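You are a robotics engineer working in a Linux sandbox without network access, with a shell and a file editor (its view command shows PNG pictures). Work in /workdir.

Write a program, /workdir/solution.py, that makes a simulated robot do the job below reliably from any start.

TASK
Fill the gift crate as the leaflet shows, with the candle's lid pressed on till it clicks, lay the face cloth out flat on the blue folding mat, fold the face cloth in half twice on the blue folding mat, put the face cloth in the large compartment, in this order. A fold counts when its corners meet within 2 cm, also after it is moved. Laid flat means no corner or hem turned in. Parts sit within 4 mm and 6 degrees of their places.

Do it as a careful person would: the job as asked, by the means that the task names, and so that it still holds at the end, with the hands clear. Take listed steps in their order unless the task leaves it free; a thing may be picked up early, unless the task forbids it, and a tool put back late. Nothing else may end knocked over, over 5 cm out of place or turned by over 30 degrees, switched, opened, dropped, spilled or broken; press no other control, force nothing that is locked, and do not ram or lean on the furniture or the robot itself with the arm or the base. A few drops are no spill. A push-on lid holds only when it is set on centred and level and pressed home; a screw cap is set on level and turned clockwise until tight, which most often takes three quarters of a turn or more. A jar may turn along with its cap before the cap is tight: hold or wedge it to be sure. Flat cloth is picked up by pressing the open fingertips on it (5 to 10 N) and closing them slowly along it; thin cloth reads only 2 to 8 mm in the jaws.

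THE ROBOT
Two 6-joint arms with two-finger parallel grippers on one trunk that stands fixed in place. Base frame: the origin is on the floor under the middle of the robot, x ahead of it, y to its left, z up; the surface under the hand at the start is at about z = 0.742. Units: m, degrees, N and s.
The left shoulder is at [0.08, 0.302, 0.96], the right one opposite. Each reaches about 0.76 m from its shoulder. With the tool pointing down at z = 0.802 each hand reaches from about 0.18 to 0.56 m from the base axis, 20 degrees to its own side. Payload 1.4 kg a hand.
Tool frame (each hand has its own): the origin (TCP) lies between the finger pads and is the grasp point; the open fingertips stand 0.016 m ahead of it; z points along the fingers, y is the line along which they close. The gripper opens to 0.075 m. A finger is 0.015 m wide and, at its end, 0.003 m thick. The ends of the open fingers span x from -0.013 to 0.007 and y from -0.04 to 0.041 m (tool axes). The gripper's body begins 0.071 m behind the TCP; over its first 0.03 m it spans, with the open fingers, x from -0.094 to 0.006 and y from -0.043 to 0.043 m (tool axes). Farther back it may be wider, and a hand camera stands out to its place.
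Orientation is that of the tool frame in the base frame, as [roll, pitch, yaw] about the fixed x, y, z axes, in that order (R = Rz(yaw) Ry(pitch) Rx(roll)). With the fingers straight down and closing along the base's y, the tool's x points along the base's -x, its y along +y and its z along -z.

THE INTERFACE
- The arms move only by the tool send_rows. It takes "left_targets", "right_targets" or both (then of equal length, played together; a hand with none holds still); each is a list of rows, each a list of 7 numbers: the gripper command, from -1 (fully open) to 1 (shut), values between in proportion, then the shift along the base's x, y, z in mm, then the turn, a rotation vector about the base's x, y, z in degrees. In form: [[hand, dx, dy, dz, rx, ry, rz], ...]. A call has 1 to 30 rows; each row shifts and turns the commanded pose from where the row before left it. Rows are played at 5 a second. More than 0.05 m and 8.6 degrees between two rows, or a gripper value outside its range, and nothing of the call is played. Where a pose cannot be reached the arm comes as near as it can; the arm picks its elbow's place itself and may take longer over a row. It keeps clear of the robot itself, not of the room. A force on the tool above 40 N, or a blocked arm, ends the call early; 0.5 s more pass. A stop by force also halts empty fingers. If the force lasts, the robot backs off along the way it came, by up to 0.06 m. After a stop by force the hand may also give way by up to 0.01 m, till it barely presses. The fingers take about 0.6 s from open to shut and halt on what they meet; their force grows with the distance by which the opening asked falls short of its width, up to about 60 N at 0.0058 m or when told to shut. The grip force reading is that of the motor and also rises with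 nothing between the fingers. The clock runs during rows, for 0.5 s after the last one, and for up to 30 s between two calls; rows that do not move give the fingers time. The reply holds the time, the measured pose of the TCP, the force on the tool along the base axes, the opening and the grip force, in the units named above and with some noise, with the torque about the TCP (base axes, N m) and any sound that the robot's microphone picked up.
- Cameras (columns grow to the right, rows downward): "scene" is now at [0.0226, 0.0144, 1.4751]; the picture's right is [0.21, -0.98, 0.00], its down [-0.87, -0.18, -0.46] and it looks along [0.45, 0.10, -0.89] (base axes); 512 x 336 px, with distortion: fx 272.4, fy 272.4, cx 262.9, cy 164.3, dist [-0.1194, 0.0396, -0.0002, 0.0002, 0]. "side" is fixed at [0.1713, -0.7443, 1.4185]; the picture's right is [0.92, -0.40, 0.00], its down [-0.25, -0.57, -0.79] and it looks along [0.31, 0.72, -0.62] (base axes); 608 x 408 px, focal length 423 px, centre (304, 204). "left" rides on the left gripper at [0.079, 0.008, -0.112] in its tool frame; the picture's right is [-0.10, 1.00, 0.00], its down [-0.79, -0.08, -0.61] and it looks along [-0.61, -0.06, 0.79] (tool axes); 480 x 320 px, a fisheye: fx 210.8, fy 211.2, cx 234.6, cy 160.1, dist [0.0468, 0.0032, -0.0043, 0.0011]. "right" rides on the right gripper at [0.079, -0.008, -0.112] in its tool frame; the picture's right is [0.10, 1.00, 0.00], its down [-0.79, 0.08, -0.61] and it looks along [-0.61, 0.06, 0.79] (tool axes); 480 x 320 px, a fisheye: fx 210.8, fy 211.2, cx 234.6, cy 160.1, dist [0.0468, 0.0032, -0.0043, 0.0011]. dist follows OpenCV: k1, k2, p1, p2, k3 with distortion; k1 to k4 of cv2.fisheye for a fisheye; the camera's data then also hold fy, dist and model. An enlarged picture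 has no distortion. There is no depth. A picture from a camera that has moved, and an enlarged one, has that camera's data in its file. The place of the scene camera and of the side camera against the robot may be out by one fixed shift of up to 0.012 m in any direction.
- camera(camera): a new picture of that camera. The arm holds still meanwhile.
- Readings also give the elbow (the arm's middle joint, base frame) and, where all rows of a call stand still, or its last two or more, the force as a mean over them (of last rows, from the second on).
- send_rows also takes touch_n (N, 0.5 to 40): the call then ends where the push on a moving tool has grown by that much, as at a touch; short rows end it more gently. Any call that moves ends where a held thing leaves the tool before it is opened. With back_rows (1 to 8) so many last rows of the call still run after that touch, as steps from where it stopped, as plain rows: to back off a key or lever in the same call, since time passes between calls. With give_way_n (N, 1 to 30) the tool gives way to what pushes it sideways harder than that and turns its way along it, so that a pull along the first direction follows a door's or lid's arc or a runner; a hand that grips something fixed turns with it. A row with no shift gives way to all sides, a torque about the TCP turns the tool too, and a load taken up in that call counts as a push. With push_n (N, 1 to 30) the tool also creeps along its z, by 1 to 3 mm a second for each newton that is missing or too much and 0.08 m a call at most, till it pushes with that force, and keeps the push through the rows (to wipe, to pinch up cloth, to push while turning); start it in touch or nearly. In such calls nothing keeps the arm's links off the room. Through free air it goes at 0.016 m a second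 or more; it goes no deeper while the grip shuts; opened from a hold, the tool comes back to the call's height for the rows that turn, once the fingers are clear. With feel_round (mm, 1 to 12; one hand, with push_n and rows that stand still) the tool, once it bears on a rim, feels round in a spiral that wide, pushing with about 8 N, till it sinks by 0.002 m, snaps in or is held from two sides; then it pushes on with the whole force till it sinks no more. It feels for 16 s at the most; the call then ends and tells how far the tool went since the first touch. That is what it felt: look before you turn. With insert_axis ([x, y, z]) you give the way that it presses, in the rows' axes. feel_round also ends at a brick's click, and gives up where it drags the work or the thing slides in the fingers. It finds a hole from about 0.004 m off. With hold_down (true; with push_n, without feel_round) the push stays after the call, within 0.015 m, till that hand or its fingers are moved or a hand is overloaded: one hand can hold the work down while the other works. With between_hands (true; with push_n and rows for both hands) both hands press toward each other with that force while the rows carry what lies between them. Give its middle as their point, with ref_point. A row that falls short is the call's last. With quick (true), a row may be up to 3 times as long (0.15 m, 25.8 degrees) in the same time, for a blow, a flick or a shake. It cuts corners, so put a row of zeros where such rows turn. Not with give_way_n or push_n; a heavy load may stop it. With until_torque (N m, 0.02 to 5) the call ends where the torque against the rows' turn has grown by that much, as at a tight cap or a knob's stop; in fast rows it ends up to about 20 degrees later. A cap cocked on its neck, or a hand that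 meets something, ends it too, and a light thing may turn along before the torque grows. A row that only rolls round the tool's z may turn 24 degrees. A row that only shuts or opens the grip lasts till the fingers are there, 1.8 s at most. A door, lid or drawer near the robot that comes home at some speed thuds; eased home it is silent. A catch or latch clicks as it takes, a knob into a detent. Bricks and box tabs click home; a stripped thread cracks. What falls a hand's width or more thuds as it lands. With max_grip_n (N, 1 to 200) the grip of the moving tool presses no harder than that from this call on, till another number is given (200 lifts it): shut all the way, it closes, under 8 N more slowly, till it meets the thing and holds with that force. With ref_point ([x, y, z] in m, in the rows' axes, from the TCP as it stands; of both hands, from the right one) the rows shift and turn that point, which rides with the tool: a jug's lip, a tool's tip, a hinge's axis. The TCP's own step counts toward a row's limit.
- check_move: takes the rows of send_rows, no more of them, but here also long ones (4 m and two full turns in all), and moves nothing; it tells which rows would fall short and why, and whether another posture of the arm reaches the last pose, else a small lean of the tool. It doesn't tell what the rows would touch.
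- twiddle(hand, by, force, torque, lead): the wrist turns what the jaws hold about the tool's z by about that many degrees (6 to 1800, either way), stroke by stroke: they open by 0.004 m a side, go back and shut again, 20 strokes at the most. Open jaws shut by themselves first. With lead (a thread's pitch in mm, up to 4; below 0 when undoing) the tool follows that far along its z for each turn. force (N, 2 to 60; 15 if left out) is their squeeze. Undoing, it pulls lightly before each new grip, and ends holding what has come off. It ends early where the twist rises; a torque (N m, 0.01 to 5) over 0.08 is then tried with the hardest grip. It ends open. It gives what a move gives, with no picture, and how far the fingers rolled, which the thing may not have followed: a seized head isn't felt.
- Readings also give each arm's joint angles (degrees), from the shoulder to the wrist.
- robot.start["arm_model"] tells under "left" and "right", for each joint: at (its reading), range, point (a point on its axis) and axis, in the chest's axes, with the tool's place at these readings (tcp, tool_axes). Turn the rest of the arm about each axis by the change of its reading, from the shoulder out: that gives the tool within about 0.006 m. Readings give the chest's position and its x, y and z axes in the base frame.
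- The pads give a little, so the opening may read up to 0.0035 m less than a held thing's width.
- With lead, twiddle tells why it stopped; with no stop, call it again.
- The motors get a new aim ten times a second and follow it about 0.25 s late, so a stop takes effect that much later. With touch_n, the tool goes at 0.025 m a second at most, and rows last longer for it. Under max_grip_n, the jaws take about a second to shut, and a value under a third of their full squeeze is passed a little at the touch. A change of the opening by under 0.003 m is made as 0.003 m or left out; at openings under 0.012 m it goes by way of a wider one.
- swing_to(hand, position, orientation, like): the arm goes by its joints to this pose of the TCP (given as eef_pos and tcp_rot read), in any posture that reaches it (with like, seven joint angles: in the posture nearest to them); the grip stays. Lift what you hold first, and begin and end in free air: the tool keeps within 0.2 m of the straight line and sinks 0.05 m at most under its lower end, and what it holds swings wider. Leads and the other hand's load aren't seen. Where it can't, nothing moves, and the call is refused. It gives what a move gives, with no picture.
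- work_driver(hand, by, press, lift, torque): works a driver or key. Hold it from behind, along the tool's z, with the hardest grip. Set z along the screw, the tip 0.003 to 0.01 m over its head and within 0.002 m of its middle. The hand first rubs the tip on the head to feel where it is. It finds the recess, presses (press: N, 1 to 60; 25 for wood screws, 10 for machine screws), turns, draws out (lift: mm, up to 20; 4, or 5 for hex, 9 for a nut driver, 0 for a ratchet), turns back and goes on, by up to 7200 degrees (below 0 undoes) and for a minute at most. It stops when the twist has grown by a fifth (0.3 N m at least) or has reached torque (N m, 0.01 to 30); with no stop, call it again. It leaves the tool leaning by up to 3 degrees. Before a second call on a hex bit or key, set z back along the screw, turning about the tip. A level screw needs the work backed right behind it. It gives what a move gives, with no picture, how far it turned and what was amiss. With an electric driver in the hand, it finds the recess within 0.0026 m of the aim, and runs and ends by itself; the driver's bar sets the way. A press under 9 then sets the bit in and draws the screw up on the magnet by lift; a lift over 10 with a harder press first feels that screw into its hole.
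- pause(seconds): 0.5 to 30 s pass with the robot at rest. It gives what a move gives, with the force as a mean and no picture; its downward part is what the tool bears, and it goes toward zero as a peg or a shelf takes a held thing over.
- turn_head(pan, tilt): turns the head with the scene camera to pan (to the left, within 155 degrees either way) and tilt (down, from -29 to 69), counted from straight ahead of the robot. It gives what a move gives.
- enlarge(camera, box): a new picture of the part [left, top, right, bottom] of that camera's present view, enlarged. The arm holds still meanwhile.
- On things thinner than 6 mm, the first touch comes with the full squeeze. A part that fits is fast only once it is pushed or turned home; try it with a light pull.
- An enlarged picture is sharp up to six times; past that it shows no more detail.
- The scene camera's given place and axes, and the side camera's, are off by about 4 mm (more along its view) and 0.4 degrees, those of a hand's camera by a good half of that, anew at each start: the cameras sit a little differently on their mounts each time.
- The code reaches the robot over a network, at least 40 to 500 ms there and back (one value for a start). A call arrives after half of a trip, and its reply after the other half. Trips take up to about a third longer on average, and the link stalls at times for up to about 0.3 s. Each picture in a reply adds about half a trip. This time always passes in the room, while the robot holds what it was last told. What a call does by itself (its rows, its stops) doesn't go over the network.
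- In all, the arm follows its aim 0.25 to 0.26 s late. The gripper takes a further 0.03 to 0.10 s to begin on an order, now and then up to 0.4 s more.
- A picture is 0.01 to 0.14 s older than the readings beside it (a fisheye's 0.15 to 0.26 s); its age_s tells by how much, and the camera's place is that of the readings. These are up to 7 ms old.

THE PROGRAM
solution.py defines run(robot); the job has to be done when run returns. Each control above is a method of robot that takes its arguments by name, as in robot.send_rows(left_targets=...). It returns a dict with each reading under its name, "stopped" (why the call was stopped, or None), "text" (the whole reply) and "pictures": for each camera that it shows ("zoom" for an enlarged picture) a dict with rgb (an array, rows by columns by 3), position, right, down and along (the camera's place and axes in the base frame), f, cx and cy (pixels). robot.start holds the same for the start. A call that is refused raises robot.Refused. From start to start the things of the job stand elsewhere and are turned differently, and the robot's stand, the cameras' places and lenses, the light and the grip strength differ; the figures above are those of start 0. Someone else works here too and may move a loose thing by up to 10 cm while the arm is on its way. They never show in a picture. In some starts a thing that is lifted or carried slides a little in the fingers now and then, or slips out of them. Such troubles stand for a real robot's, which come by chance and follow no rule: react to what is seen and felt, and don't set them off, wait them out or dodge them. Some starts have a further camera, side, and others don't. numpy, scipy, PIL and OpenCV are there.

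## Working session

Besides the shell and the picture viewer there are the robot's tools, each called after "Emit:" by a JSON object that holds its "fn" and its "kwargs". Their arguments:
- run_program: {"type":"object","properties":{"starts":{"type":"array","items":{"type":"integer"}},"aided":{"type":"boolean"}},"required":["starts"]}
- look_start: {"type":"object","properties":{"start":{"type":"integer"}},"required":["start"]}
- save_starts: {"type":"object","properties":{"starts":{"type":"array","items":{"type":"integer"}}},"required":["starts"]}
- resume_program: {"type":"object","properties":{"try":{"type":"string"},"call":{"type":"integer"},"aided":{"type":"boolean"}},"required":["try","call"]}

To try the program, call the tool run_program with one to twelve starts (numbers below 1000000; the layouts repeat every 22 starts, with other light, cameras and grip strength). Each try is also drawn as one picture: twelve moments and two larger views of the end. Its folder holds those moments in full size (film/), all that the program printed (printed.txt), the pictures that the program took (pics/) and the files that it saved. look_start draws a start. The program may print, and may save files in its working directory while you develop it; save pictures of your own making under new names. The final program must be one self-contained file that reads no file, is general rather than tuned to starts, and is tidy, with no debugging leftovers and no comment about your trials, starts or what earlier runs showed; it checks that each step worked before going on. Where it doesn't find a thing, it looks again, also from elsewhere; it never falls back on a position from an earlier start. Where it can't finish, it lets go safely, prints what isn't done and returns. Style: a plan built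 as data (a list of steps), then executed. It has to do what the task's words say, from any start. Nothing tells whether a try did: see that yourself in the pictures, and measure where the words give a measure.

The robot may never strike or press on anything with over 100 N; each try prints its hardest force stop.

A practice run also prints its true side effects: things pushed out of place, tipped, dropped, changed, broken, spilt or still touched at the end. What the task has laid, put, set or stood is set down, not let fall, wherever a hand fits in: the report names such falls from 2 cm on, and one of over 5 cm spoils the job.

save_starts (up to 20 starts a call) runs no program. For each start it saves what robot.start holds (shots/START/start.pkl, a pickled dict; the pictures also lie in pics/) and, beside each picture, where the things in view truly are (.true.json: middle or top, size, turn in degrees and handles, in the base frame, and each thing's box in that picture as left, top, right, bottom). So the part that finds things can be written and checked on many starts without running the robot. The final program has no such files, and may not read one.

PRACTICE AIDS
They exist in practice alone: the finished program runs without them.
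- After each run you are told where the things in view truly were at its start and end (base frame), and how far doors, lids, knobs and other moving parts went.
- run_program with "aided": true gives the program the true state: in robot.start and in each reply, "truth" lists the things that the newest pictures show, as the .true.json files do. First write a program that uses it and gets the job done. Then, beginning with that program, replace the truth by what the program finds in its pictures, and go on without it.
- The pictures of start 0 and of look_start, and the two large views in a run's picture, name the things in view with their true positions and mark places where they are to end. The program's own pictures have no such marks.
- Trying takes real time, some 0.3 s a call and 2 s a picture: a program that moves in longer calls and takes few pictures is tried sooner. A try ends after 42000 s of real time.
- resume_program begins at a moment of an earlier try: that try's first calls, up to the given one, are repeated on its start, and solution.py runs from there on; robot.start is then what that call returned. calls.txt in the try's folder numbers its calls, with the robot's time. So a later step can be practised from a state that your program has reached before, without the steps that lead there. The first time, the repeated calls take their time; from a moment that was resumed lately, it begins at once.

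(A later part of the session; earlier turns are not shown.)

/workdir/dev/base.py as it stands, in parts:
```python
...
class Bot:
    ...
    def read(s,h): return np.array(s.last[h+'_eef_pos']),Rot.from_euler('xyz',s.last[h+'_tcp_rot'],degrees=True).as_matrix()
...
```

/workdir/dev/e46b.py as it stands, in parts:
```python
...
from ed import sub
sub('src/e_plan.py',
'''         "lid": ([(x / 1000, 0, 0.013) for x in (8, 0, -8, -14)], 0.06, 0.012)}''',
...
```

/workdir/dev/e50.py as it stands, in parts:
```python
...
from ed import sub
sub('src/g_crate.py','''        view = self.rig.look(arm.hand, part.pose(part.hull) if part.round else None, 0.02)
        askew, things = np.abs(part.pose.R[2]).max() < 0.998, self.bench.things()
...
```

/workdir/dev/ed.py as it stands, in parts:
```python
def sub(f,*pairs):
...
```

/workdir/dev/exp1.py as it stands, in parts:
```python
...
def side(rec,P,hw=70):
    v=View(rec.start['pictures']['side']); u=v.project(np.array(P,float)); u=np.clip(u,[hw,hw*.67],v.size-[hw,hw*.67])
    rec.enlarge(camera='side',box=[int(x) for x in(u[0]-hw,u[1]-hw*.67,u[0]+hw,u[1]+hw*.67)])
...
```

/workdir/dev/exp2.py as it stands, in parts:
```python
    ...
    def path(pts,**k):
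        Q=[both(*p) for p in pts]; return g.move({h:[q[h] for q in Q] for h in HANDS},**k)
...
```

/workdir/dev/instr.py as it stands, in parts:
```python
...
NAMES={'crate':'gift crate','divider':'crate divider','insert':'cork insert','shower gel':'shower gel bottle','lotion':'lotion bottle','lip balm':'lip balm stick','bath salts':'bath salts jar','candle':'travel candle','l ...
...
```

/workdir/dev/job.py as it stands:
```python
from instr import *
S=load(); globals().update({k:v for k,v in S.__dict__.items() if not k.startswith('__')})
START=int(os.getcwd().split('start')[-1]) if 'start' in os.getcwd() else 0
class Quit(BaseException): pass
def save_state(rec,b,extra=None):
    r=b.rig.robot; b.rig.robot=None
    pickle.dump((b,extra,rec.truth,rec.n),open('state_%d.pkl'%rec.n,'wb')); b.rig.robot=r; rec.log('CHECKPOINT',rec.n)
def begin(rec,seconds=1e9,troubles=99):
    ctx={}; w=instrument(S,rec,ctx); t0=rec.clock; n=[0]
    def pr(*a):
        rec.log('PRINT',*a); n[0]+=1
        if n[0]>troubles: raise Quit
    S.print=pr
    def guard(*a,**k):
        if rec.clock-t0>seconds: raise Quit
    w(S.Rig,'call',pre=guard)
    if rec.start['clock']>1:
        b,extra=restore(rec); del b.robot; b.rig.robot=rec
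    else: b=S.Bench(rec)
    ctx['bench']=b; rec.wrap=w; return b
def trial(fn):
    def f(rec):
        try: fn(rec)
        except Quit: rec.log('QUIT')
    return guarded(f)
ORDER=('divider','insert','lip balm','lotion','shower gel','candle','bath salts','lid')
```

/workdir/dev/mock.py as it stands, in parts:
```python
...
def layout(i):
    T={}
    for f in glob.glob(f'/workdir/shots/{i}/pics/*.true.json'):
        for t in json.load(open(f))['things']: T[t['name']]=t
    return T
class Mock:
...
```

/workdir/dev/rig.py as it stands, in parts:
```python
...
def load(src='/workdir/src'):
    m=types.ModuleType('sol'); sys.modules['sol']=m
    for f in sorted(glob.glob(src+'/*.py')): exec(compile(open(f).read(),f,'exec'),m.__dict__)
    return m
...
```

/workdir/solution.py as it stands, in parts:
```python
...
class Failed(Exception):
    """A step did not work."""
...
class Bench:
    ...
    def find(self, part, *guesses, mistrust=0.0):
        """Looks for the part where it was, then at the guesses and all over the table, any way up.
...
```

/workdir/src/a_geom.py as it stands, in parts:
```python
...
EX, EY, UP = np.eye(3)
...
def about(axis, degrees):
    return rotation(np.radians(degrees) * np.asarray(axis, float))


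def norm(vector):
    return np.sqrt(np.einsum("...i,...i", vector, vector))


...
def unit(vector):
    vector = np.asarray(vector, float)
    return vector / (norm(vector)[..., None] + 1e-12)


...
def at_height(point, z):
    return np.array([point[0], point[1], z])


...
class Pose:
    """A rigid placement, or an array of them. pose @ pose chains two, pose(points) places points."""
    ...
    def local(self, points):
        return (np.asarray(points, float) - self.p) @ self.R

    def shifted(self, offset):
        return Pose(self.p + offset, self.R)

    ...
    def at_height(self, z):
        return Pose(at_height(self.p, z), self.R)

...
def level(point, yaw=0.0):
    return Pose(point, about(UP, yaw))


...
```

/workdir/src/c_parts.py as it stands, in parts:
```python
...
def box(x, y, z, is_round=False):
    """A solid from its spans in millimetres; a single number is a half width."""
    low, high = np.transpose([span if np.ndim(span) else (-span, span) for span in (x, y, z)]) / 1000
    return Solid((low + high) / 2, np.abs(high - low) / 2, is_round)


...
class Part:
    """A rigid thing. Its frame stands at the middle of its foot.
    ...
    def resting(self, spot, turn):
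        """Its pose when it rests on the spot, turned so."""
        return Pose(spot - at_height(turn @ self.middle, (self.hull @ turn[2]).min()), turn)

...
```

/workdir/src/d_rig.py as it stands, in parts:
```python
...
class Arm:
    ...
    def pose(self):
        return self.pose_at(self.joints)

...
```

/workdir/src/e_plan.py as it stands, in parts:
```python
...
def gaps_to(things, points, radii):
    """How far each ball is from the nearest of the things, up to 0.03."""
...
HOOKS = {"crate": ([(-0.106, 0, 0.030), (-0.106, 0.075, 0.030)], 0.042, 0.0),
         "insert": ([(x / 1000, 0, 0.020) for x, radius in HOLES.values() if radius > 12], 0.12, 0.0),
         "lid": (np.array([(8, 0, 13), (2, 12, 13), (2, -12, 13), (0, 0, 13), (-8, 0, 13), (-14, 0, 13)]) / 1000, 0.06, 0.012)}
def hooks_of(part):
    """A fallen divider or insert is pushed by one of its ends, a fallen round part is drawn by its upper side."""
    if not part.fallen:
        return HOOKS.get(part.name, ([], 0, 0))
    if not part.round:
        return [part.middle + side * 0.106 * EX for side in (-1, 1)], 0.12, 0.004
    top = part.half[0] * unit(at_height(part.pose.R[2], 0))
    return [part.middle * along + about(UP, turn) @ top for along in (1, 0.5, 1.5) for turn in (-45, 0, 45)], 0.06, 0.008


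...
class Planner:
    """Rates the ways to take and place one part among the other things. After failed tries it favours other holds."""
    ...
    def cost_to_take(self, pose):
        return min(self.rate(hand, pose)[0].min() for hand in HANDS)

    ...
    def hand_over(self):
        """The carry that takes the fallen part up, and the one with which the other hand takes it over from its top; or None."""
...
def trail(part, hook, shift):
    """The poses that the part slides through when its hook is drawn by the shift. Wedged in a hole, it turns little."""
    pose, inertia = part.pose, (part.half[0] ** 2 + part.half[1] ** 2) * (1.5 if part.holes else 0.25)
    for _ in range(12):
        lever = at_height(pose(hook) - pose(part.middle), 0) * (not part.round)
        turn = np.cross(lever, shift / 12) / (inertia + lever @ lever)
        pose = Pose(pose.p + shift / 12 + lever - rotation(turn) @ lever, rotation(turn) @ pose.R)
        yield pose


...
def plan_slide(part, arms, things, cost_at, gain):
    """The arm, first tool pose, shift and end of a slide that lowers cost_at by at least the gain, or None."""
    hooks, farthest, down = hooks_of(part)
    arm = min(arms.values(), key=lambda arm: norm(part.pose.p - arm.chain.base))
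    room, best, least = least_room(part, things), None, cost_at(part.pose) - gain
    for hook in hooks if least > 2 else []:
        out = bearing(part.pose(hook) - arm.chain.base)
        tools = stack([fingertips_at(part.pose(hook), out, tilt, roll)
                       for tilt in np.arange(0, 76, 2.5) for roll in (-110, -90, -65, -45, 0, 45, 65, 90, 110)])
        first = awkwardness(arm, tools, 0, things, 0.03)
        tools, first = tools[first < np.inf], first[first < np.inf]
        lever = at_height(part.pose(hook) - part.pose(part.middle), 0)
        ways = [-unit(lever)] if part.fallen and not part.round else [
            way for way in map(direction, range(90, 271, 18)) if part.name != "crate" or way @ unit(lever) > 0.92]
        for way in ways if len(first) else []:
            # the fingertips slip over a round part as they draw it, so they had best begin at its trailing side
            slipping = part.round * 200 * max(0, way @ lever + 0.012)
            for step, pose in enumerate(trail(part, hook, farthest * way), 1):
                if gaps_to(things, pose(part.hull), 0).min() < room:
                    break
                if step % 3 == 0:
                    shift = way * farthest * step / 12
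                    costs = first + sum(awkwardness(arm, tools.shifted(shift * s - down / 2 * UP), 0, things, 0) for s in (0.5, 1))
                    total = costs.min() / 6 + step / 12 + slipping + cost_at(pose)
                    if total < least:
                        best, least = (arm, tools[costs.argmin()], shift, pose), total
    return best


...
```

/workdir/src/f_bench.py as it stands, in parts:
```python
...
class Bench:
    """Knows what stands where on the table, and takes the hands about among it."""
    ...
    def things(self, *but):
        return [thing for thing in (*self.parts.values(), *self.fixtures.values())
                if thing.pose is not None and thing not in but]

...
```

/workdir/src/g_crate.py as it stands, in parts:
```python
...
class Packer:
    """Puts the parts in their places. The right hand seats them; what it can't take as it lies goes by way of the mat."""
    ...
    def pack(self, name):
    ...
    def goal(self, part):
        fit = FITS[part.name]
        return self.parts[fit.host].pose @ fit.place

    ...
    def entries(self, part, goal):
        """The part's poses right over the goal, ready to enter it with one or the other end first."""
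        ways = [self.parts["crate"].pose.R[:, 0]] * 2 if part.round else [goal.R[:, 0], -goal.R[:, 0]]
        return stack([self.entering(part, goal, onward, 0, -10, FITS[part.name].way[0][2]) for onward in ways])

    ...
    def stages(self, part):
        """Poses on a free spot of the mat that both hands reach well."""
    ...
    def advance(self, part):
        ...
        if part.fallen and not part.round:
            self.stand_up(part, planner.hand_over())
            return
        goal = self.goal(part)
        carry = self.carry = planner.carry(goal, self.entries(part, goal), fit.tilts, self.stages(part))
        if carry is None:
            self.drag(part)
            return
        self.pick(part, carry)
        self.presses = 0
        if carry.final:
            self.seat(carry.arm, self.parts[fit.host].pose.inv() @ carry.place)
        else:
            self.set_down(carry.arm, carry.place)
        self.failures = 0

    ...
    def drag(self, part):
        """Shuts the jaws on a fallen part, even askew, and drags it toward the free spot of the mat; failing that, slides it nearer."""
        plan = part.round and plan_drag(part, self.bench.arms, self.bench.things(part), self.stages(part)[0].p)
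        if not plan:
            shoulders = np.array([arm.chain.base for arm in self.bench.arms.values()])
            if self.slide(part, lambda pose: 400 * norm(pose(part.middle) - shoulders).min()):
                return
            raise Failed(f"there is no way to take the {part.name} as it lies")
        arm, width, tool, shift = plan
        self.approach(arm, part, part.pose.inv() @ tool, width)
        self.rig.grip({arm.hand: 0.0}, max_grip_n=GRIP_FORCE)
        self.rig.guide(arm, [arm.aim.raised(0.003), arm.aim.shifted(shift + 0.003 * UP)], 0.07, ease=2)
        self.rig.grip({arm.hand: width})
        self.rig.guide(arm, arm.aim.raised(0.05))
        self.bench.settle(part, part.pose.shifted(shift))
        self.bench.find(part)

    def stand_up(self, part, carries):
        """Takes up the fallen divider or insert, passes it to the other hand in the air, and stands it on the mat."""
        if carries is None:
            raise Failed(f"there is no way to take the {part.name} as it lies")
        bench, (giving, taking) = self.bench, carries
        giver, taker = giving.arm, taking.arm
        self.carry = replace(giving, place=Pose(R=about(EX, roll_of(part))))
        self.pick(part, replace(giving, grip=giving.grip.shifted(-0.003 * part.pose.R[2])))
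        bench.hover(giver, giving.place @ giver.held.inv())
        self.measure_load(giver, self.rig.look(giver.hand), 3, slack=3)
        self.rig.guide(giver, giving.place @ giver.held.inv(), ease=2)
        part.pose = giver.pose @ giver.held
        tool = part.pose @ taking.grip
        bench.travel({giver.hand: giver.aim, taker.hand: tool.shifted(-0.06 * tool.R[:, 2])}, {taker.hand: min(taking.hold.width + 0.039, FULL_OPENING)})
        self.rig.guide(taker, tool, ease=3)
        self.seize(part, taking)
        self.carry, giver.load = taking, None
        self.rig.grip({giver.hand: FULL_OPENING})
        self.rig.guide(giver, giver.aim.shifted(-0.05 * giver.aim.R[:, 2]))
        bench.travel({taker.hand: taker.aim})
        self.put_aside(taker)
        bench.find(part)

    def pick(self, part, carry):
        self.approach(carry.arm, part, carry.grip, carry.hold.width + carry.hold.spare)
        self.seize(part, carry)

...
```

```bash
cd /workdir; cat dev/instr.py; cat dev/base.py | head -80; cat dev/pics.py
```

```text
"""dev logging by monkeypatching"""
from rig import *
NAMES={'crate':'gift crate','divider':'crate divider','insert':'cork insert','shower gel':'shower gel bottle','lotion':'lotion bottle','lip balm':'lip balm stick','bath salts':'bath salts jar','candle':'travel candle','lid':'candle lid'}
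def instrument(S,rec,ctx):
    log=rec.log; S.print=lambda *a:log('PRINT',*a); tf=open('tracks.pkl','wb')
    mm=lambda v:(np.asarray(v)*1000).round(1)
    def verr(part,pose):
        t=rec.truth.get(NAMES[part.name]); b=ctx.get('bench')
        if t is None or b is None: return ''
        off=np.array(rec.truth['blue folding mat']['top']); p=b.mat.local(pose(part.middle))+off
        y='' if part.round else ' yaw %.1f'%S.wrap(pose.yaw-b.mat.yaw-t['yaw']-90*(part.name=='crate'),180)
        return 'err %s%s lean %.1f/%s'%(mm(p-t['centre']),y,pose.lean,t['tilt'])
    tr=S.track
    def track(view,part,guess,unc,others=()):
        s=tr(view,part,guess,unc,others)
        if not ctx.get('quiet'):
            log('   track',part.name,'q %.2f'%s.quality,'moved',mm(s.pose(part.middle)-guess(part.middle)),'%.1f°'%guess.angle_to(s.pose),verr(part,s.pose))
            pickle.dump(dict(n=getattr(view,'n',None),cam=getattr(view,'cam',None),gains=getattr(view,'g',1),view=(view.pose.p,view.pose.R),part=part.name,guess=(guess.p,guess.R),unc=unc,pose=(s.pose.p,s.pose.R),q=s.quality,others={o.name:(o.pose.p,o.pose.R) for o in others if o.pose is not None}),tf); tf.flush()
        return s
    S.track=track
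    sp=S.spot
    def spot(view,part,others,upright=False):
        ctx['quiet']=1; s=sp(view,part,others,upright); ctx['quiet']=0
        if s and s.quality>.4: log('   spot',part.name,'q %.2f'%s.quality,verr(part,s.pose))
        return s
    S.spot=spot
    fp=S.fit_patch
    def fit_patch(view,part,*a):
        ctx['quiet']=1; s=fp(view,part,*a); ctx['quiet']=0; log('   patch q %.2f'%s.quality,verr(part,s.pose)); return s
    S.fit_patch=fit_patch
    def safe(hook,*a,**k):
        try: hook and hook(*a,**k)
        except Exception as e: log('HOOKERR',repr(e))
    def wrapm(cls,name,pre=None,post=None):
        f=getattr(cls,name)
        def g(self,*a,**k):
            safe(pre,self,*a,**k)
            r=f(self,*a,**k)
            safe(post,r,self,*a,**k)
            return r
        setattr(cls,name,g)
    def tag(v,self,camera,*a,**k): v.n=rec.n; v.cam=camera; v.g=self.gains[camera]
    wrapm(S.Rig,'look',post=tag)
    def st(r,self,arm,pose,*a,**k):
        pose=pose[-1] if isinstance(pose,list) else pose
        log('   guide',arm.hand[0],'z %.4f off'%pose.p[2],mm(arm.pose.p-pose.p),np.degrees(S.rotvec(arm.pose.R@pose.R.T)).round(1),'F',arm.force.round(),'o',arm.opening)
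    wrapm(S.Rig,'guide',post=st)
    wrapm(S.Rig,'grip',post=lambda r,self,w,*a,**k:log('   grip',{h:(round(float(x),4),self.arms[h].opening,self.reply.get(h+'_grasp_force')) for h,x in w.items()}))
    def lag(r,self,t,*a,**k):
        for h in t: a=self.arms[h]; log('   travel',h[0],t[h].p.round(3),'m %.1f'%a.margin(t[h]),'lag',np.degrees(a.chain.inverse(a.command)[0]-a.chain.inverse(a.reading)[0]).round(2),'o',a.opening)
    wrapm(S.Bench,'travel',post=lag)
    def att(T): return 'hd %.0f tilt %.0f'%(S.bearing(np.cross(T.R[:,1],S.UP)),np.degrees(np.arctan2(-T.R[2,0],-T.R[2,2])))
    wrapm(S.Packer,'pick',pre=lambda self,part,c:log(' PICK',part.name,c.arm.hand,att(part.pose@c.grip),'->',att(c.place@c.grip),'tip',mm(c.hold.tool(S.TIP)),'w',c.hold.width,'final',c.final))
    for n in('seat','set_down','free_hands','let_go','press','stand_up','seize'): wrapm(S.Packer,n,pre=lambda *a,n=n,**k:log(' '+n.upper()))
    def rel(r,self,arm,place,lee,host=None,aloft=True):
        if host: o=self.goal(arm.load).inv()@arm.load.pose; log('   rel',mm(self.goal(arm.load).R@o.p),'lean %.1f'%o.lean,'' if arm.load.round else 'yaw %.1f'%S.wrap(o.yaw,180))
    wrapm(S.Packer,'sight',post=rel)
    wrapm(S.Rig,'come_to_rest',pre=lambda self,a:print(a.hand[0],*a.sense,*np.degrees(a.lag).round(3),*np.degrees(a.sense*a.friction).round(3),*mm(a.pose.p-a.aim.p),file=open('lags.txt','a')))
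    wrapm(S.Bench,'find',pre=lambda self,p,*a,**k:log(' FIND',p.name))
    wrapm(S.Packer,'pack',pre=lambda self,n:log('PACK',n),post=lambda r,self,n:log('HOME',n,mm((self.goal(self.parts[n]).inv()@self.parts[n].pose).p),{k:v for k,v in rec.truth.get(NAMES[n],{}).items() if k not in('name','size','box')}))
    ps=S.plan_slide
    def plan_slide(part,*a):
        r=ps(part,*a)
        if r: log(' SLIDE',part.name,r[0].hand,mm(part.pose.local(r[1](S.TIP))),r[1].R[:,2].round(2),mm(r[2]),'to',r[3].p.round(3),round(r[3].yaw))
        return r
    S.plan_slide=plan_slide
    return wrapm
import numpy as np, time, pickle, cv2
from scipy.spatial.transform import Rotation as Rot
def rv(v): return Rot.from_rotvec(v).as_matrix()
def logr(R): return Rot.from_matrix(R).as_rotvec()
def Rz(d): return rv([0,0,np.radians(d)])
def Ry(d): return rv([0,np.radians(d),0])
DOWN=np.diag([-1.,1,-1])
def ori(head=0,tilt=0,roll=0): return Rz(head)@Ry(-tilt)@DOWN@Rz(roll)
def proj(c,P):
    P=np.atleast_2d(P)-c['position']
    x=P@c['right']/(P@c['along']); y=P@c['down']/(P@c['along'])
    if c.get('model')=='radial':
        k=c['dist']; r=x*x+y*y; s=1+k[0]*r+k[1]*r*r; x=x*s;y=y*s
    if c.get('model')=='fisheye':
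        k=c['dist']; r=np.hypot(x,y)+1e-12; t=np.arctan(r); s=t*(1+k[0]*t**2+k[1]*t**4+k[2]*t**6+k[3]*t**8)/r; x=x*s;y=y*s
    return np.c_[c['f']*x+c['cx'],c.get('fy',c['f'])*y+c['cy']]
class Bot:
    def __init__(s,robot):
        s.r=robot; s.last=robot.start; s.log=[('start',{},robot.start)]
        s.cmd={h:s.read(h) for h in('left','right')}; s.g={'left':-1,'right':-1}
    def read(s,h): return np.array(s.last[h+'_eef_pos']),Rot.from_euler('xyz',s.last[h+'_tcp_rot'],degrees=True).as_matrix()
    def call(s,name,**k):
        t=time.time()
        r=getattr(s.r,name)(**k)
        r['wall']=(t,time.time())
        if 'clock' in r: s.last=r
        s.log.append((name,k,r)); return r
    def save(s): pickle.dump(s.log,open('log.pkl','wb'))
    def move(s,step=0.045,hold=0,opts={},**goals):
        n=1
        for h,(p,R) in goals.items():
            n=max(n,np.linalg.norm(p-s.cmd[h][0])/step,np.degrees(np.linalg.norm(logr(R@s.cmd[h][1].T)))/8.3)
        n=int(np.ceil(n)); k={}
        for h,(p,R) in goals.items():
            k[h+'_targets']=[[s.g[h],*((p-s.cmd[h][0])*1000/n),*(np.degrees(logr(R@s.cmd[h][1].T))/n)]]*n+[[s.g[h],0,0,0,0,0,0]]*hold
            k[h+'_targets']=[[float(x) for x in r] for r in k[h+'_targets']]
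            s.cmd[h]=(np.array(p,float),R)
        r=s.call('send_rows',**k,**opts)
        for h in goals:
            p,R=s.read(h)
            print(r['clock'],h,'off',np.round((p-s.cmd[h][0])*1000,1),np.round(np.degrees(logr(R@s.cmd[h][1].T)),1),r[h+'_joint angles'],r[h+'_wrist_force'],r['stopped'])
        return r
    def pic(s,c): return s.call('camera',camera=c)['pictures'][c]
    def zoom(s,c,view,P,hw,hh=None):
        u,v=proj(view,P)[0]; hh=hh or hw*.65
        H,W=view['rgb'].shape[:2]
        u=np.clip(u,hw,W-hw);v=np.clip(v,hh,H-hh)
        return s.call('enlarge',camera=c,box=[int(u-hw),int(v-hh),int(u+hw),int(v+hh)])['pictures']['zoom']
    def truth(s):
        o={}
        for _,_,r in s.log:
            for t in r.get('truth',[]): o[t['name']]=t
        return o
"""a Bench rebuilt from the pictures of a run without calls.pkl"""
from job import *
import json
def pic(d,n):
    f=glob.glob('/workdir/runs/%s/pics/%03d_*.png'%(d,n))[0] if isinstance(n,int) else '/workdir/runs/%s/pics/%s.png'%(d,n)
    return {**json.load(open(f[:-3]+'json')),'rgb':cv2.imread(f)[...,::-1].copy()}
class Stub:
    Refused=RuntimeError
    def __init__(s,d): s.d=d; s.q=[3,4]; s.start=pickle.load(open('/workdir/shots/%d/start.pkl'%(int(d.split('start')[1])%22),'rb'))
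    def __getattr__(s,name):
        def f(**k):
            if name in('camera','enlarge'): p=pic(s.d,s.q.pop(0)); return {'pictures':{'zoom':p,k['camera']:p}}
            return {'stopped':None,'text':''}
        return f
def bench_of(d):
    r=Stub(d); b=Bench(r); b.find_mat(); return b,r
```

```bash
cd /workdir/dev; timeout 500 python3 slips.py 012 2>&1 | cut -c1-260 | tail -70
```

```text
040_510 9 picks: 
040_511 5 picks: divider #2 row 5 r117 > [101, -29, 39] t80; divider #4 row 11 r113 > [28, 296, 28] t0
040_512 3 picks: 
040_513 3 picks: 
040_515 4 picks: 
040_519 7 picks: 
040_521 3 picks: 
040_523 5 picks: 
040_524 3 picks: 
040_526 2 picks: 
040_528 3 picks: 
043_529 20 picks: shower gel #8 row 6 l94 > [98, 458, 16] t90
043_531 21 picks: bath salts #11 row 5 l78 > [59, 680, 31] t0
043_532 22 picks: insert #3 row 4 r101 > [227, -177, 13] t0
043_534 40 picks: cloth #23 row 4 r24 > None
043_537 21 picks: insert #3 row 4 r133 > [-100, 282, 15] t0; insert #4 row 4 r131 > [-91, 292, 15] t0
043_538 21 picks: bath salts #13 row 8 r204 > [-104, 322, 19] t90
043_540 23 picks: lip balm #5 row 8 r128 > [52, 244, 36] t0; bath salts #14 row 12 r189 > [49, 166, 19] t90
045_572 27 picks: cloth #22 row 4 l33 > None
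045_574 35 picks: divider #1 row 5 r117 > [-30, -201, 43] t0; lotion #8 row 4 r171 > [-39, 251, 16] t90; shower gel #12 row 10 l103 > [49, 273, 43] t0
045_577 34 picks: cloth #22 row 4 l54 > None
045_583 26 picks: lotion #6 row 4 r201 > [28, 279, 16] t90
045_587 3 picks: lip balm #3 row 5 l148 > [333, 606, 9] t90
045_591 32 picks: shower gel #8 row 18 l83 > [-120, 341, 43] t2; cloth #19 row 4 l32 > None
045_592 50 picks: cloth #47 row 6 l28 > None
046_595 18 picks: lotion #7 row 5 r200 > [-100, 392, 43] t0; bath salts #15 row 16 l78 > [-70, 375, 33] t0
046_596 21 picks: lotion #8 row 4 r195 > [-90, 258, 43] t0
046_600 30 picks: 
046_601 18 picks: 
046_603 21 picks: 
046_604 19 picks: 
046_607 19 picks: 
046_609 21 picks: insert #4 row 7 r126 > [-39, 213, 15] t0
046_610 22 picks: candle #15 row 5 l62 > [174, 486, 22] t0; bath salts #19 row 9 r192 > [20, 277, 33] t0
046_613 22 picks: 
046_614 16 picks: 
046_615 20 picks: bath salts #16 row 5 r209 > [-78, 393, 19] t90
047_618 9 picks: 
047_622 6 picks: 
047_623 8 picks: 
047_625 6 picks: 
047_626 4 picks: 
047_629 6 picks: 
047_632 7 picks: 
047_635 5 picks: 
047_637 12 picks: 
048_617 23 picks: shower gel #11 row 6 r218 > [-47, 415, 16] t90; candle #15 row 6 r51 > [240, 339, 22] t0
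048_618 19 picks: insert #2 row 14 r98 > [-17, 214, 15] t0; lotion #7 row 5 r171 > [-96, 258, 43] t0
048_619 20 picks: 
048_622 19 picks: 
048_623 19 picks: 
048_625 20 picks: 
048_626 20 picks: 
048_629 5 picks: 
048_630 17 picks: 
048_632 20 picks: 
048_635 20 picks: 
048_637 17 picks: 
051_640 21 picks: cloth #6 row 4 l45 > None; cloth #7 row 4 l41 > None
051_642 16 picks: cloth #12 row 10 r72 > None
051_643 19 picks: cloth #5 row 3 r33 > None; cloth #7 row 4 l69 > None; cloth #14 row 5 r33 > None
051_646 13 picks: cloth #7 row 3 l37 > None
051_649 24 picks: cloth #10 row 5 l20 > None
051_655 20 picks: cloth #5 row 4 r24 > None
053_679 21 picks: insert #4 row 3 r58 > [101, 4, 19] t0; lotion #8 row 5 r205 > [-47, 372, 16] t90
053_695 19 picks: bath salts #14 row 5 r184 > [-70, 386, 19] t90
053_723 16 picks: insert #2 row 5 r102 > [192, 153, 14] t2; candle #12 row 5 r174 > [-96, 352, 24] t0; candle #13 row 5 r173 > [-78, 367, 24] t0
053_739 15 picks: divider #1 row 4 r132 > [34, -188, 43] t0; lotion #8 row 5 l143 > [290, 603, 14] t90
055_874 2 picks: insert #2 row 10 r111 > None
055_937 11 picks: candle #6 row 5 r117 > [-51, 335, 24] t0
```

```bash
cd /workdir; cat dev/clothlog.py | head -60; cat dev/rig.py; cat dev/job.py; sed -n 56,80p runs/055_start874/calls.txt
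```

```text
from job import *
def log_cloth(rec,b,peek=True):
    w=rec.wrap; log=rec.log; mm=lambda v:(np.asarray(v)*1000).round().astype(int).tolist(); of=open('outlines.pkl','wb')
    def say(tag):
        t=rec.truth['face cloth']; log(' CLOTH',tag,mm(np.array(t['own_corners'])-rec.truth['blue folding mat']['top']),'top',round(1000*(t['top_z']-.742)),'open',t['lies_open'])
    def looked(o,f,layers=1):
        o=f.outline; say('look'); q=o.quad(); pickle.dump((rec.n,o.points,b.rig.gains['scene'],(b.rig.head_seat.p,b.rig.head_seat.R),(b.mat.p,b.mat.R)),of); of.flush()
        log('  quad',[mm(b.mat.local(q[k].point)[:2]) for k in(('near','left'),('near','right'),('far','right'),('far','left'))],'area %.2f'%o.openness,'corners',[(*mm(b.mat.local(c.point)[:2]),round(float(c.flaw),1)) for c in o.corners if c.flaw<3.5])
    w(S.Folder,'look',post=looked)
    def desc(s):
        def att(T):
            y=T.R[:,1]*np.sign(s.poses[0].R[:,1]@-s.nip.inward); return '%d/%d/%d'%(bearing(y),np.degrees(np.arcsin(y[2])),np.degrees(np.arctan2(-T.R[2,0],-T.R[2,2])))
        return '%s %.1f %s %s > %s %s'%(s.arm.hand[0],s.cost,mm(b.mat.local(s.nip.anchor)[:2]),att(s.poses[0]),mm(b.mat.local(s.poses[-1](TIP))),att(s.poses[-1])) if s.cost<np.inf else s.arm.hand[0]+' NO@%d'%(len(s.poses)-1)
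    w(S.Folder,'perform',pre=lambda f,ss,**k:log('PERFORM',' | '.join(map(desc,ss))))
    w(S.Outline,'shift_in',post=lambda r,*a:log('  shift',None if r is None else mm(r[:2])))
    def hands(tag,pic):
        def f(*a,**k):
            ss=[x for x in a if isinstance(x,(tuple,list))][-1]
            log('  '+tag,' | '.join('%s o %.1f F %s tip %s'%(s.arm.hand[0],s.arm.opening*1000,s.arm.force.round(),mm(b.mat.local(s.arm.pose(TIP)))) for s in ss))
            if pic and peek:
                for s in ss: b.rig.look(s.arm.hand,s.arm.pose(TIP),pic)
                say(tag)
        return f
    w(S.Folder,'pinch',post=hands('pinched',.06)); w(S.Folder,'carry',post=hands('carried',.08))
    w(S.Folder,'line_up',post=hands('lined',.09)); w(S.Folder,'let_go',post=hands('released',.1))
    return say
"""dev helpers: load src as one module, record calls, replay them"""
import os
for k in('OMP_NUM_THREADS','OPENBLAS_NUM_THREADS'): os.environ[k]='1'
import glob,sys,types,pickle,time,traceback,numpy as np,cv2
np.set_printoptions(precision=4,suppress=True,linewidth=200)
def load(src='/workdir/src'):
    m=types.ModuleType('sol'); sys.modules['sol']=m
    for f in sorted(glob.glob(src+'/*.py')): exec(compile(open(f).read(),f,'exec'),m.__dict__)
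    return m
def pack(r):
    r=dict(r); r['pictures']={k:{**p,'rgb':cv2.imencode('.png',p['rgb'],[cv2.IMWRITE_PNG_COMPRESSION,1])[1]} for k,p in r['pictures'].items()}; return r
def unpack(r):
    r=dict(r); r['pictures']={k:{**p,'rgb':cv2.imdecode(p['rgb'],1)} for k,p in r['pictures'].items()}; return r
class Rec:
    def __init__(s,robot):
        s.r=robot; s.start=robot.start; s.Refused=robot.Refused; s.n=0; s.clock=s.start.get('clock',0); s.truth={}
        s.f=open('calls.pkl','wb'); s.t=open('log.txt','w'); s.t0=time.time(); s._save('start',{},s.start)
    def _save(s,name,k,r):
        for t in r.get('truth',[]): s.truth[t['name']]=t
        pickle.dump((name,k,{**pack(r),'n':s.n}),s.f); s.f.flush()
    def log(s,*a): print(f'[{s.n} {s.clock:.0f}s]',*a,file=s.t,flush=True)
    def __getattr__(s,name):
        if name.startswith('__'): raise AttributeError(name)
        def f(**k):
            r=getattr(s.r,name)(**k); s.n+=1; s.clock=r.get('clock',s.clock); s._save(name,k,r)
            extra=[l for l in r['text'].split('\n') if not l.startswith(('left_','right_','clock','chest','head','left joints','right joints','taken','stops so far','stopped in')) and 'times; it' not in l]
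            if r['stopped'] or extra: s.log('  !',name,r['stopped'],extra)
            return r
        return f
def calls(d):
    f=open(d+'/calls.pkl','rb'); o=[]
    while True:
        try: o.append(pickle.load(f))
        except Exception: return o
def guarded(fn):
    def run(robot):
        rec=Rec(robot)
        try: fn(rec)
        except Exception: rec.log(traceback.format_exc()); print('EXC',traceback.format_exc()[-200:])
        rec.log('END wall %.0f cpu %.0f'%(time.time()-rec.t0,time.process_time()))
    return run

class Replay:
    """stands in for Rec, answering from a recording"""
    def __init__(s,d):
        s.C=calls(d); s.n=0; s.truth={}; s.start=s._get(); s.Refused=RuntimeError; s.clock=0
    def _get(s):
        r=unpack(s.C[s.n][2])
        for t in r.get('truth',[]): s.truth[t['name']]=t
        return r
    def log(s,*a): pass
    def __getattr__(s,name):
        if name.startswith('__'): raise AttributeError(name)
        def f(**k):
            s.n+=1; assert s.C[s.n][0]==name,(s.n,name,s.C[s.n][0]); return s._get()
        return f
def checkpoint(rec,g,extra,name=None):
    r=g.robot; g.robot=None
    pickle.dump((g,extra,rec.truth,rec.n),open(name or 'state_%d.pkl'%rec.n,'wb')); g.robot=r; rec.log('CHECKPOINT',rec.n)
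def restore(rec):
    """finds the checkpoint whose readings match robot.start"""
    best=None
    for f in glob.glob('/workdir/runs/*/state_*.pkl'):
        d=os.path.dirname(f); n=int(f.split('_')[-1][:-4])
        try: t=[float(l.split()[1]) for l in open(d+'/calls.txt') if l.split()[0]==str(n)][0]
        except Exception: continue
        if d.split('start')[-1]!=os.getcwd().split('start')[-1]: continue
        e=abs(t-rec.start['clock'])
        if best is None or e<best[0]: best=(e,f)
    g,extra,truth,n=pickle.load(open(best[1],'rb')); g.robot=rec; rec.n=n; rec.truth={**truth,**rec.truth}; rec.log('restored',best)
    return g,extra
from instr import *
S=load(); globals().update({k:v for k,v in S.__dict__.items() if not k.startswith('__')})
START=int(os.getcwd().split('start')[-1]) if 'start' in os.getcwd() else 0
class Quit(BaseException): pass
def save_state(rec,b,extra=None):
    r=b.rig.robot; b.rig.robot=None
    pickle.dump((b,extra,rec.truth,rec.n),open('state_%d.pkl'%rec.n,'wb')); b.rig.robot=r; rec.log('CHECKPOINT',rec.n)
def begin(rec,seconds=1e9,troubles=99):
    ctx={}; w=instrument(S,rec,ctx); t0=rec.clock; n=[0]
    def pr(*a):
        rec.log('PRINT',*a); n[0]+=1
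        if n[0]>troubles: raise Quit
    S.print=pr
    def guard(*a,**k):
        if rec.clock-t0>seconds: raise Quit
    w(S.Rig,'call',pre=guard)
    if rec.start['clock']>1:
        b,extra=restore(rec); del b.robot; b.rig.robot=rec
    else: b=S.Bench(rec)
    ctx['bench']=b; rec.wrap=w; return b
def trial(fn):
    def f(rec):
        try: fn(rec)
        except Quit: rec.log('QUIT')
    return guarded(f)
ORDER=('divider','insert','lip balm','lotion','shower gel','candle','bath salts','lid')
56 85.3 s send_rows
57 86.4 s pause
58 87.4 s send_rows
59 88.4 s send_rows
60 89.2 s swing_to
61 92.2 s send_rows
62 92.3 s enlarge
63 92.5 s enlarge
64 92.6 s enlarge
65 92.8 s enlarge
66 94.0 s enlarge
67 94.2 s enlarge
68 94.3 s enlarge
69 94.4 s enlarge
70 94.6 s enlarge
71 94.7 s enlarge
72 94.9 s enlarge
73 99.5 s enlarge
74 102.6 s enlarge
75 105.7 s enlarge
76 107.2 s enlarge
77 112.7 s pause
78 112.7 s enlarge
79 113.0 s enlarge
80 113.1 s enlarge
```

```bash
cd /workdir; cp -r src src_055; python3 - <<'EOF'
import sys; sys.path.insert(0,'dev')
from ed import sub
sub('src/e_plan.py',
'''    """A fallen divider or insert is pushed by one of its ends, a fallen round part is drawn by its upper side."""
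    if not part.fallen:
        return HOOKS.get(part.name, ([], 0, 0))
    if not part.round:
        return [part.middle + side * 0.106 * EX for side in (-1, 1)], 0.12, 0.004
    top = part.half[0] * unit(at_height(part.pose.R[2], 0))
''',
'''    """A fallen part is drawn by its upper side; the divider and the insert may also be pushed by an end."""
    if not part.fallen:
        return HOOKS.get(part.name, ([], 0, 0))
    up = part.pose.R[2]
    if not part.round:
        places = ((0.106, 0.008), (0.06, abs(up @ part.half)))
        return [part.middle + side * x * EX + z * up for x, z in places for side in (-1, 1)], 0.12, 0.012
    top = part.half[0] * unit(at_height(up, 0))
''',
'''(1.5 if part.holes else 0.25)''','''(1.5 if part.holes and not part.fallen else 0.25)''',
'''        ways = [-unit(lever)] if part.fallen and not part.round else [
            way for way in map(direction, range(90, 271, 18)) if part.name != "crate" or way @ unit(lever) > 0.92]
''',
'''        ways = [way for way in map(direction, range(90, 271, 18)) if part.name != "crate" or way @ unit(lever) > 0.92]
        if part.fallen and not part.round:
            ways = [-unit(lever)] if abs(hook[0]) > part.half[0] else map(direction, range(0, 360, 30))
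''')
EOF
cat > dev/upside.py <<'EOF'
"""offline: can a fallen insert behind the crate be got at?"""
from mock import *
S=load(sys.argv[1]); rng=np.random.default_rng(int(sys.argv[2]))
def scene(i):
    T=layout(i); m=Mock(S,i,False); b=m.b=S.Bench(m); b.mat=S.level(T['blue folding mat']['top'])
    for n,p in b.parts.items(): t=T[NAMES[n]]; p.pose=S.level(S.at_height(t['centre'],t['foot_top_z'][0]),t['yaw']+90*(n=='crate'))
    b.fixtures['holder'].pose=b.parts['divider'].pose.at_height(.74); b.fixtures['heap'].pose=S.level(S.at_height(T['face cloth']['centre'],.74))
    b.fixtures['leaflet'].pose=S.level(b.mat([.29+.08*(i==19),0,0]))@S.Pose(R=S.about(S.EY,15))
    k=S.Packer(b); c=b.parts['crate']
    if i==13: c.pose=c.pose.shifted([-.04,0,0])
    b.parts['divider'].pose=k.goal(b.parts['divider']); return b,k
def solve(b,k,p):
    out=[]; mat=S.Part("mat","mat",[S.box(*1000*S.MAT_HALF,(-5,0))],pose=b.mat); n=0
    for _ in range(6):
        pl=S.Planner(p,b.arms,b.things(p)); c=pl.cost_to_take(p.pose); out.append('c%.0f'%c)
        r=S.plan_slide(p,b.arms,b.things(p)+[mat],pl.cost_to_take,3*(1+n))
        if r is None:
            if pl.hand_over(): return 'OK',out
            if c<np.inf: return 'FETCH',out
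            sh=np.array([a.chain.base for a in b.arms.values()])
            r=S.plan_slide(p,b.arms,b.things(p)+[mat],lambda P:400*S.norm(P(p.middle)-sh).min(),3*(1+n)); out.append('near')
            if r is None: return 'NO',out
        h=p.pose.local(r[1](S.TIP)); out.append('%s %s'%('end' if abs(h[0])>.095 else 'top',(r[2][:2]*1000).round())); p.pose=r[3]; n+=1
    return 'LOOP',out
for it in range(int(sys.argv[3])):
    i=16 if it==0 else int(rng.choice([0,3,4,12,16,9,10,21,13,1,6])); b,k=scene(i); p=b.parts['insert']; c=b.parts['crate'].pose.p
    while True:
        xy=np.array([.70,-.30,.74]) if it==0 else c+[rng.uniform(.16,.27),rng.uniform(-.2,.2),0]; yaw=85 if it==0 else 90+rng.normal()*30; roll=180 if it==0 or rng.random()<.6 else 90
        p.pose=p.resting(xy,S.about(S.UP,yaw)@S.about(S.EX,roll))
        if S.gaps_to(b.things(p),p.pose(p.hull),0).min()>.002: break
    t=time.process_time(); print(i,xy[:2].round(2),'yaw %.0f roll %d'%(yaw,roll),*solve(b,k,p),'%.0fs'%(time.process_time()-t),flush=True)
EOF
cd dev; (timeout 550 python3 upside.py /workdir/src_055 1 24 > /tmp/u_old.txt 2>&1 &); timeout 550 python3 upside.py /workdir/src 1 24 > /tmp/u_new.txt 2>&1; cat /tmp/u_old.txt; echo; cat /tmp/u_new.txt
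```

```text
16 [ 0.7 -0.3] yaw 85 roll 180 NO ['cinf', 'near'] 4s
9 [ 0.74 -0.42] yaw 51 roll 180 NO ['cinf', 'near'] 3s
9 [ 0.69 -0.15] yaw 107 roll 180 OK ['cinf', 'end [-36. 114.]', 'c6'] 3s
0 [ 0.57 -0.25] yaw 91 roll 180 OK ['c3'] 3s
0 [ 0.56 -0.33] yaw 90 roll 180 OK ['c1'] 3s
9 [ 0.67 -0.42] yaw 97 roll 180 NO ['cinf', 'near', 'end [-10.  89.]', 'cinf', 'near'] 6s
9 [ 0.71 -0.14] yaw 70 roll 180 NO ['cinf', 'near', 'end [-32. -84.]', 'cinf', 'near'] 6s
12 [ 0.65 -0.33] yaw 91 roll 180 NO ['cinf', 'near'] 3s
1 [ 0.73 -0.31] yaw 100 roll 180 NO ['cinf', 'near'] 3s
10 [ 0.66 -0.5 ] yaw 58 roll 90 NO ['cinf', 'near', 'end [ -64. -102.]', 'cinf', 'near'] 7s
13 [ 0.75 -0.39] yaw 81 roll 180 NO ['cinf', 'near'] 3s
1 [ 0.72 -0.25] yaw 96 roll 180 NO ['cinf', 'near'] 3s
21 [ 0.69 -0.17] yaw 66 roll 180 NO ['cinf', 'near'] 3s
1 [ 0.71 -0.48] yaw 96 roll 180 NO ['cinf', 'near', 'end [-12. 119.]', 'cinf', 'near'] 6s
0 [ 0.63 -0.4 ] yaw 110 roll 180 OK ['c2'] 3s
3 [ 0.62 -0.1 ] yaw 116 roll 180 OK ['c1'] 3s
16 [ 0.71 -0.43] yaw 47 roll 90 NO ['cinf', 'near', 'end [-81. -88.]', 'cinf', 'near', 'end [-81. -88.]', 'cinf', 'near'] 11s
3 [ 0.69 -0.13] yaw 110 roll 180 NO ['cinf', 'near'] 3s
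16 [ 0.7 -0.5] yaw 45 roll 180 NO ['cinf', 'near', 'end [-85. -84.]', 'cinf', 'near', 'end [-85. -84.]', 'cinf', 'near'] 11s
3 [ 0.6  -0.28] yaw 84 roll 90 FETCH ['cinf', 'end [ 6. 60.]', 'c5'] 3s
4 [ 0.6  -0.23] yaw 69 roll 90 OK ['c2'] 3s
10 [ 0.69 -0.38] yaw 60 roll 180 NO ['cinf', 'near', 'end [ -60. -104.]', 'cinf', 'near'] 7s
9 [ 0.67 -0.35] yaw 75 roll 180 NO ['cinf', 'near'] 4s
3 [ 0.68 -0.06] yaw 85 roll 180 NO ['cinf', 'near', 'end [ -11. -119.]', 'cinf', 'near', 'end [ -11. -119.]', 'cinf', 'near'] 10s

16 [ 0.7 -0.3] yaw 85 roll 180 NO ['cinf', 'near', 'top [-30. -52.]', 'cinf', 'near'] 11s
9 [ 0.74 -0.42] yaw 51 roll 180 OK ['cinf', 'top [-120.    0.]', 'c0'] 5s
9 [ 0.69 -0.15] yaw 107 roll 180 OK ['cinf', 'top [-104.   60.]', 'c0'] 6s
0 [ 0.57 -0.25] yaw 91 roll 180 OK ['c3'] 3s
0 [ 0.56 -0.33] yaw 90 roll 180 OK ['c1'] 3s
9 [ 0.67 -0.42] yaw 97 roll 180 OK ['cinf', 'top [-120.    0.]', 'c1'] 5s
9 [ 0.71 -0.14] yaw 70 roll 180 OK ['cinf', 'top [-30.   0.]', 'c12'] 5s
12 [ 0.65 -0.33] yaw 91 roll 180 OK ['cinf', 'top [104.  60.]', 'c1'] 5s
1 [ 0.73 -0.31] yaw 100 roll 180 OK ['cinf', 'top [-45. -78.]', 'c4'] 4s
10 [ 0.66 -0.5 ] yaw 58 roll 90 OK ['cinf', 'top [-45.  78.]', 'c0'] 7s
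13 [ 0.75 -0.39] yaw 81 roll 180 OK ['cinf', 'near', 'top [-52.  30.]', 'cinf', 'top [  -0. -120.]', 'c3'] 9s
1 [ 0.72 -0.25] yaw 96 roll 180 NO ['cinf', 'near', 'top [ -60. -104.]', 'cinf', 'near', 'top [-52. -30.]', 'cinf', 'near'] 15s
21 [ 0.69 -0.17] yaw 66 roll 180 NO ['cinf', 'near', 'top [  -0. -120.]', 'cinf', 'near'] 10s
1 [ 0.71 -0.48] yaw 96 roll 180 OK ['cinf', 'top [ -60. -104.]', 'c2'] 5s
0 [ 0.63 -0.4 ] yaw 110 roll 180 OK ['c2'] 3s
3 [ 0.62 -0.1 ] yaw 116 roll 180 OK ['c1'] 3s
16 [ 0.71 -0.43] yaw 47 roll 90 OK ['cinf', 'top [ 0. 90.]', 'c0'] 6s
3 [ 0.69 -0.13] yaw 110 roll 180 OK ['cinf', 'top [-45. -78.]', 'c2'] 5s
16 [ 0.7 -0.5] yaw 45 roll 180 OK ['cinf', 'top [-90.   0.]', 'c1'] 5s
3 [ 0.6  -0.28] yaw 84 roll 90 OK ['cinf', 'top [ 78. -45.]', 'c0'] 7s
4 [ 0.6  -0.23] yaw 69 roll 90 OK ['c2'] 3s
10 [ 0.69 -0.38] yaw 60 roll 180 OK ['cinf', 'top [ -0. -60.]', 'c3'] 5s
9 [ 0.67 -0.35] yaw 75 roll 180 OK ['cinf', 'top [ 45. -78.]', 'c1'] 5s
3 [ 0.68 -0.06] yaw 85 roll 180 OK ['cinf', 'top [-45. -78.]', 'c5'] 4s
```

```bash
cd /workdir/dev; python3 - <<'EOF'
s=open('upside.py').read()
s=s.replace("lambda P:400*S.norm(P(p.middle)-sh).min()","NEAR(p,sh,k)")
s=s.replace("def solve(","""def NEAR(p,sh,k):
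    v=os.environ.get('V','a'); spot=k.stages(p)[0].p
    if v=='a': return lambda P:400*S.norm(P(p.hull)[:,None]-sh).min()
    if v=='b': return lambda P:400*S.norm(P(p.middle)-spot)
    if v=='c': return lambda P:400*S.norm(P(p.hull)-spot).min()
def solve(""")
open('upside.py','w').write(s)
EOF
(V=a timeout 550 python3 upside.py /workdir/src 1 44 > /tmp/u_a.txt 2>&1 &); V=c timeout 550 python3 upside.py /workdir/src 1 44 > /tmp/u_c.txt 2>&1; sleep 20; grep near /tmp/u_a.txt; grep -c OK /tmp/u_a.txt; echo; grep near /tmp/u_c.txt; grep -c OK /tmp/u_c.txt; grep FETCH /tmp/u_?.txt
```

```text
16 [ 0.7 -0.3] yaw 85 roll 180 NO ['cinf', 'near', 'top [-30.  52.]', 'cinf', 'near'] 10s
13 [ 0.75 -0.39] yaw 81 roll 180 OK ['cinf', 'near', 'top [-52.  30.]', 'cinf', 'top [ 30. -52.]', 'c4'] 8s
1 [ 0.72 -0.25] yaw 96 roll 180 NO ['cinf', 'near', 'top [-60.   0.]', 'cinf', 'near'] 9s
21 [ 0.69 -0.17] yaw 66 roll 180 NO ['cinf', 'near', 'top [-15. -26.]', 'cinf', 'near'] 8s
6 [ 0.74 -0.15] yaw 90 roll 180 OK ['cinf', 'near', 'top [-45. -78.]', 'cinf', 'top [ -0. -90.]', 'c4'] 9s
41

16 [ 0.7 -0.3] yaw 85 roll 180 NO ['cinf', 'near', 'top [  0. 120.]', 'cinf', 'near', 'top [-15.  26.]', 'cinf', 'near'] 16s
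13 [ 0.75 -0.39] yaw 81 roll 180 NO ['cinf', 'near', 'top [  0. 120.]', 'cinf', 'near', 'top [-15.  26.]', 'cinf', 'near'] 14s
1 [ 0.72 -0.25] yaw 96 roll 180 NO ['cinf', 'near', 'top [-26.  15.]', 'cinf', 'near'] 9s
21 [ 0.69 -0.17] yaw 66 roll 180 NO ['cinf', 'near', 'top [-26.  15.]', 'cinf', 'near'] 8s
6 [ 0.74 -0.15] yaw 90 roll 180 NO ['cinf', 'near', 'top [-52.  30.]', 'cinf', 'near'] 9s
39
```

```bash
cd /workdir; rm -rf /tmp/s2 /tmp/s3; cp -r src /tmp/s2; cp -r src /tmp/s3; sed -i 's/for side in (-1, 1)\], 0.12, 0.012/for side in (-1, 1)], 0.2, 0.012/' /tmp/s2/e_plan.py; sed -i 's/for side in (-1, 1)\], 0.12, 0.012/for side in (-1, 1)], 0.28, 0.012/' /tmp/s3/e_plan.py; cd dev
(V=a timeout 550 python3 upside.py /tmp/s2 1 44 > /tmp/u_a.txt 2>&1 &); V=a timeout 550 python3 upside.py /tmp/s3 1 44 > /tmp/u_c.txt 2>&1; sleep 25; for f in a c; do head -1 /tmp/u_$f.txt; grep near /tmp/u_$f.txt; grep -c OK /tmp/u_$f.txt; echo; done;  grep FETCH /tmp/u_?.txt
```

```text
16 [ 0.7 -0.3] yaw 85 roll 180 NO ['cinf', 'near', 'top [-25.  43.]', 'cinf', 'near'] 8s
16 [ 0.7 -0.3] yaw 85 roll 180 NO ['cinf', 'near', 'top [-25.  43.]', 'cinf', 'near'] 8s
9 [ 0.71 -0.14] yaw 70 roll 180 NO ['cinf', 'near', 'end [-35. -94.]', 'cinf', 'near'] 8s
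21 [ 0.69 -0.17] yaw 66 roll 180 NO ['cinf', 'near'] 4s
6 [ 0.74 -0.15] yaw 90 roll 180 OK ['cinf', 'near', 'top [-50. -87.]', 'cinf', 'top [  -0. -150.]', 'c2'] 9s
41

16 [ 0.7 -0.3] yaw 85 roll 180 OK ['cinf', 'top [  -0. -280.]', 'c8', 'top [ -70. -121.]', 'c0'] 5s
9 [ 0.71 -0.14] yaw 70 roll 180 NO ['cinf', 'near', 'end [-25. -66.]', 'cinf', 'near'] 7s
13 [ 0.75 -0.39] yaw 81 roll 180 OK ['cinf', 'near', 'top [-70.   0.]', 'cinf', 'top [  -0. -140.]', 'c4'] 7s
21 [ 0.69 -0.17] yaw 66 roll 180 NO ['cinf', 'near'] 4s
6 [ 0.74 -0.15] yaw 90 roll 180 OK ['cinf', 'near', 'top [-35. -61.]', 'cinf', 'top [  -0. -210.]', 'c2'] 8s
42
```

```bash
cd /workdir; python3 - <<'EOF'
import sys; sys.path.insert(0,'dev')
from ed import sub
sub('src/e_plan.py','for side in (-1, 1)], 0.12, 0.012','for side in (-1, 1)], 0.28, 0.012')
sub('src/g_crate.py',
'''        if part.fallen and not part.round:
            self.stand_up(part, planner.hand_over())
            return
        goal = self.goal(part)
        carry = self.carry = planner.carry(goal, self.entries(part, goal), fit.tilts, self.stages(part))
        if carry is None:
            self.drag(part)
            return
''',
'''        goal, overturned = self.goal(part), part.fallen and not part.round
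        carry = planner.hand_over() if overturned else planner.carry(goal, self.entries(part, goal), fit.tilts, self.stages(part))
        if carry is None:
            self.drag(part)
            return
        if overturned:
            self.stand_up(part, *carry)
            return
''',
'''        self.pick(part, carry)
        self.presses = 0
''','''        self.carry = carry
        self.pick(part, carry)
        self.presses = 0
''',
'''    def stand_up(self, part, carries):''','''    def stand_up(self, part, giving, taking):''',
'''        if carries is None:
            raise Failed(f"there is no way to take the {part.name} as it lies")
        bench, (giving, taking) = self.bench, carries
        giver, taker = giving.arm, taking.arm
''','''        bench, giver, taker = self.bench, giving.arm, taking.arm
''',
'''lambda pose: 400 * norm(pose(part.middle) - shoulders).min()''','''lambda pose: 400 * norm(pose(part.hull)[:, None] - shoulders).min()''')
EOF
cat > dev/x.py <<'EOF'
from x_whole import *
@trial
def run(rec):
    b=begin(rec,600,10); k=S.Packer(b); b.parts['insert'].pose=None; b.find(b.parts['insert']); k.pack('insert')
EOF
cp dev/stub.py solution.py
```

```text
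(no output)
```

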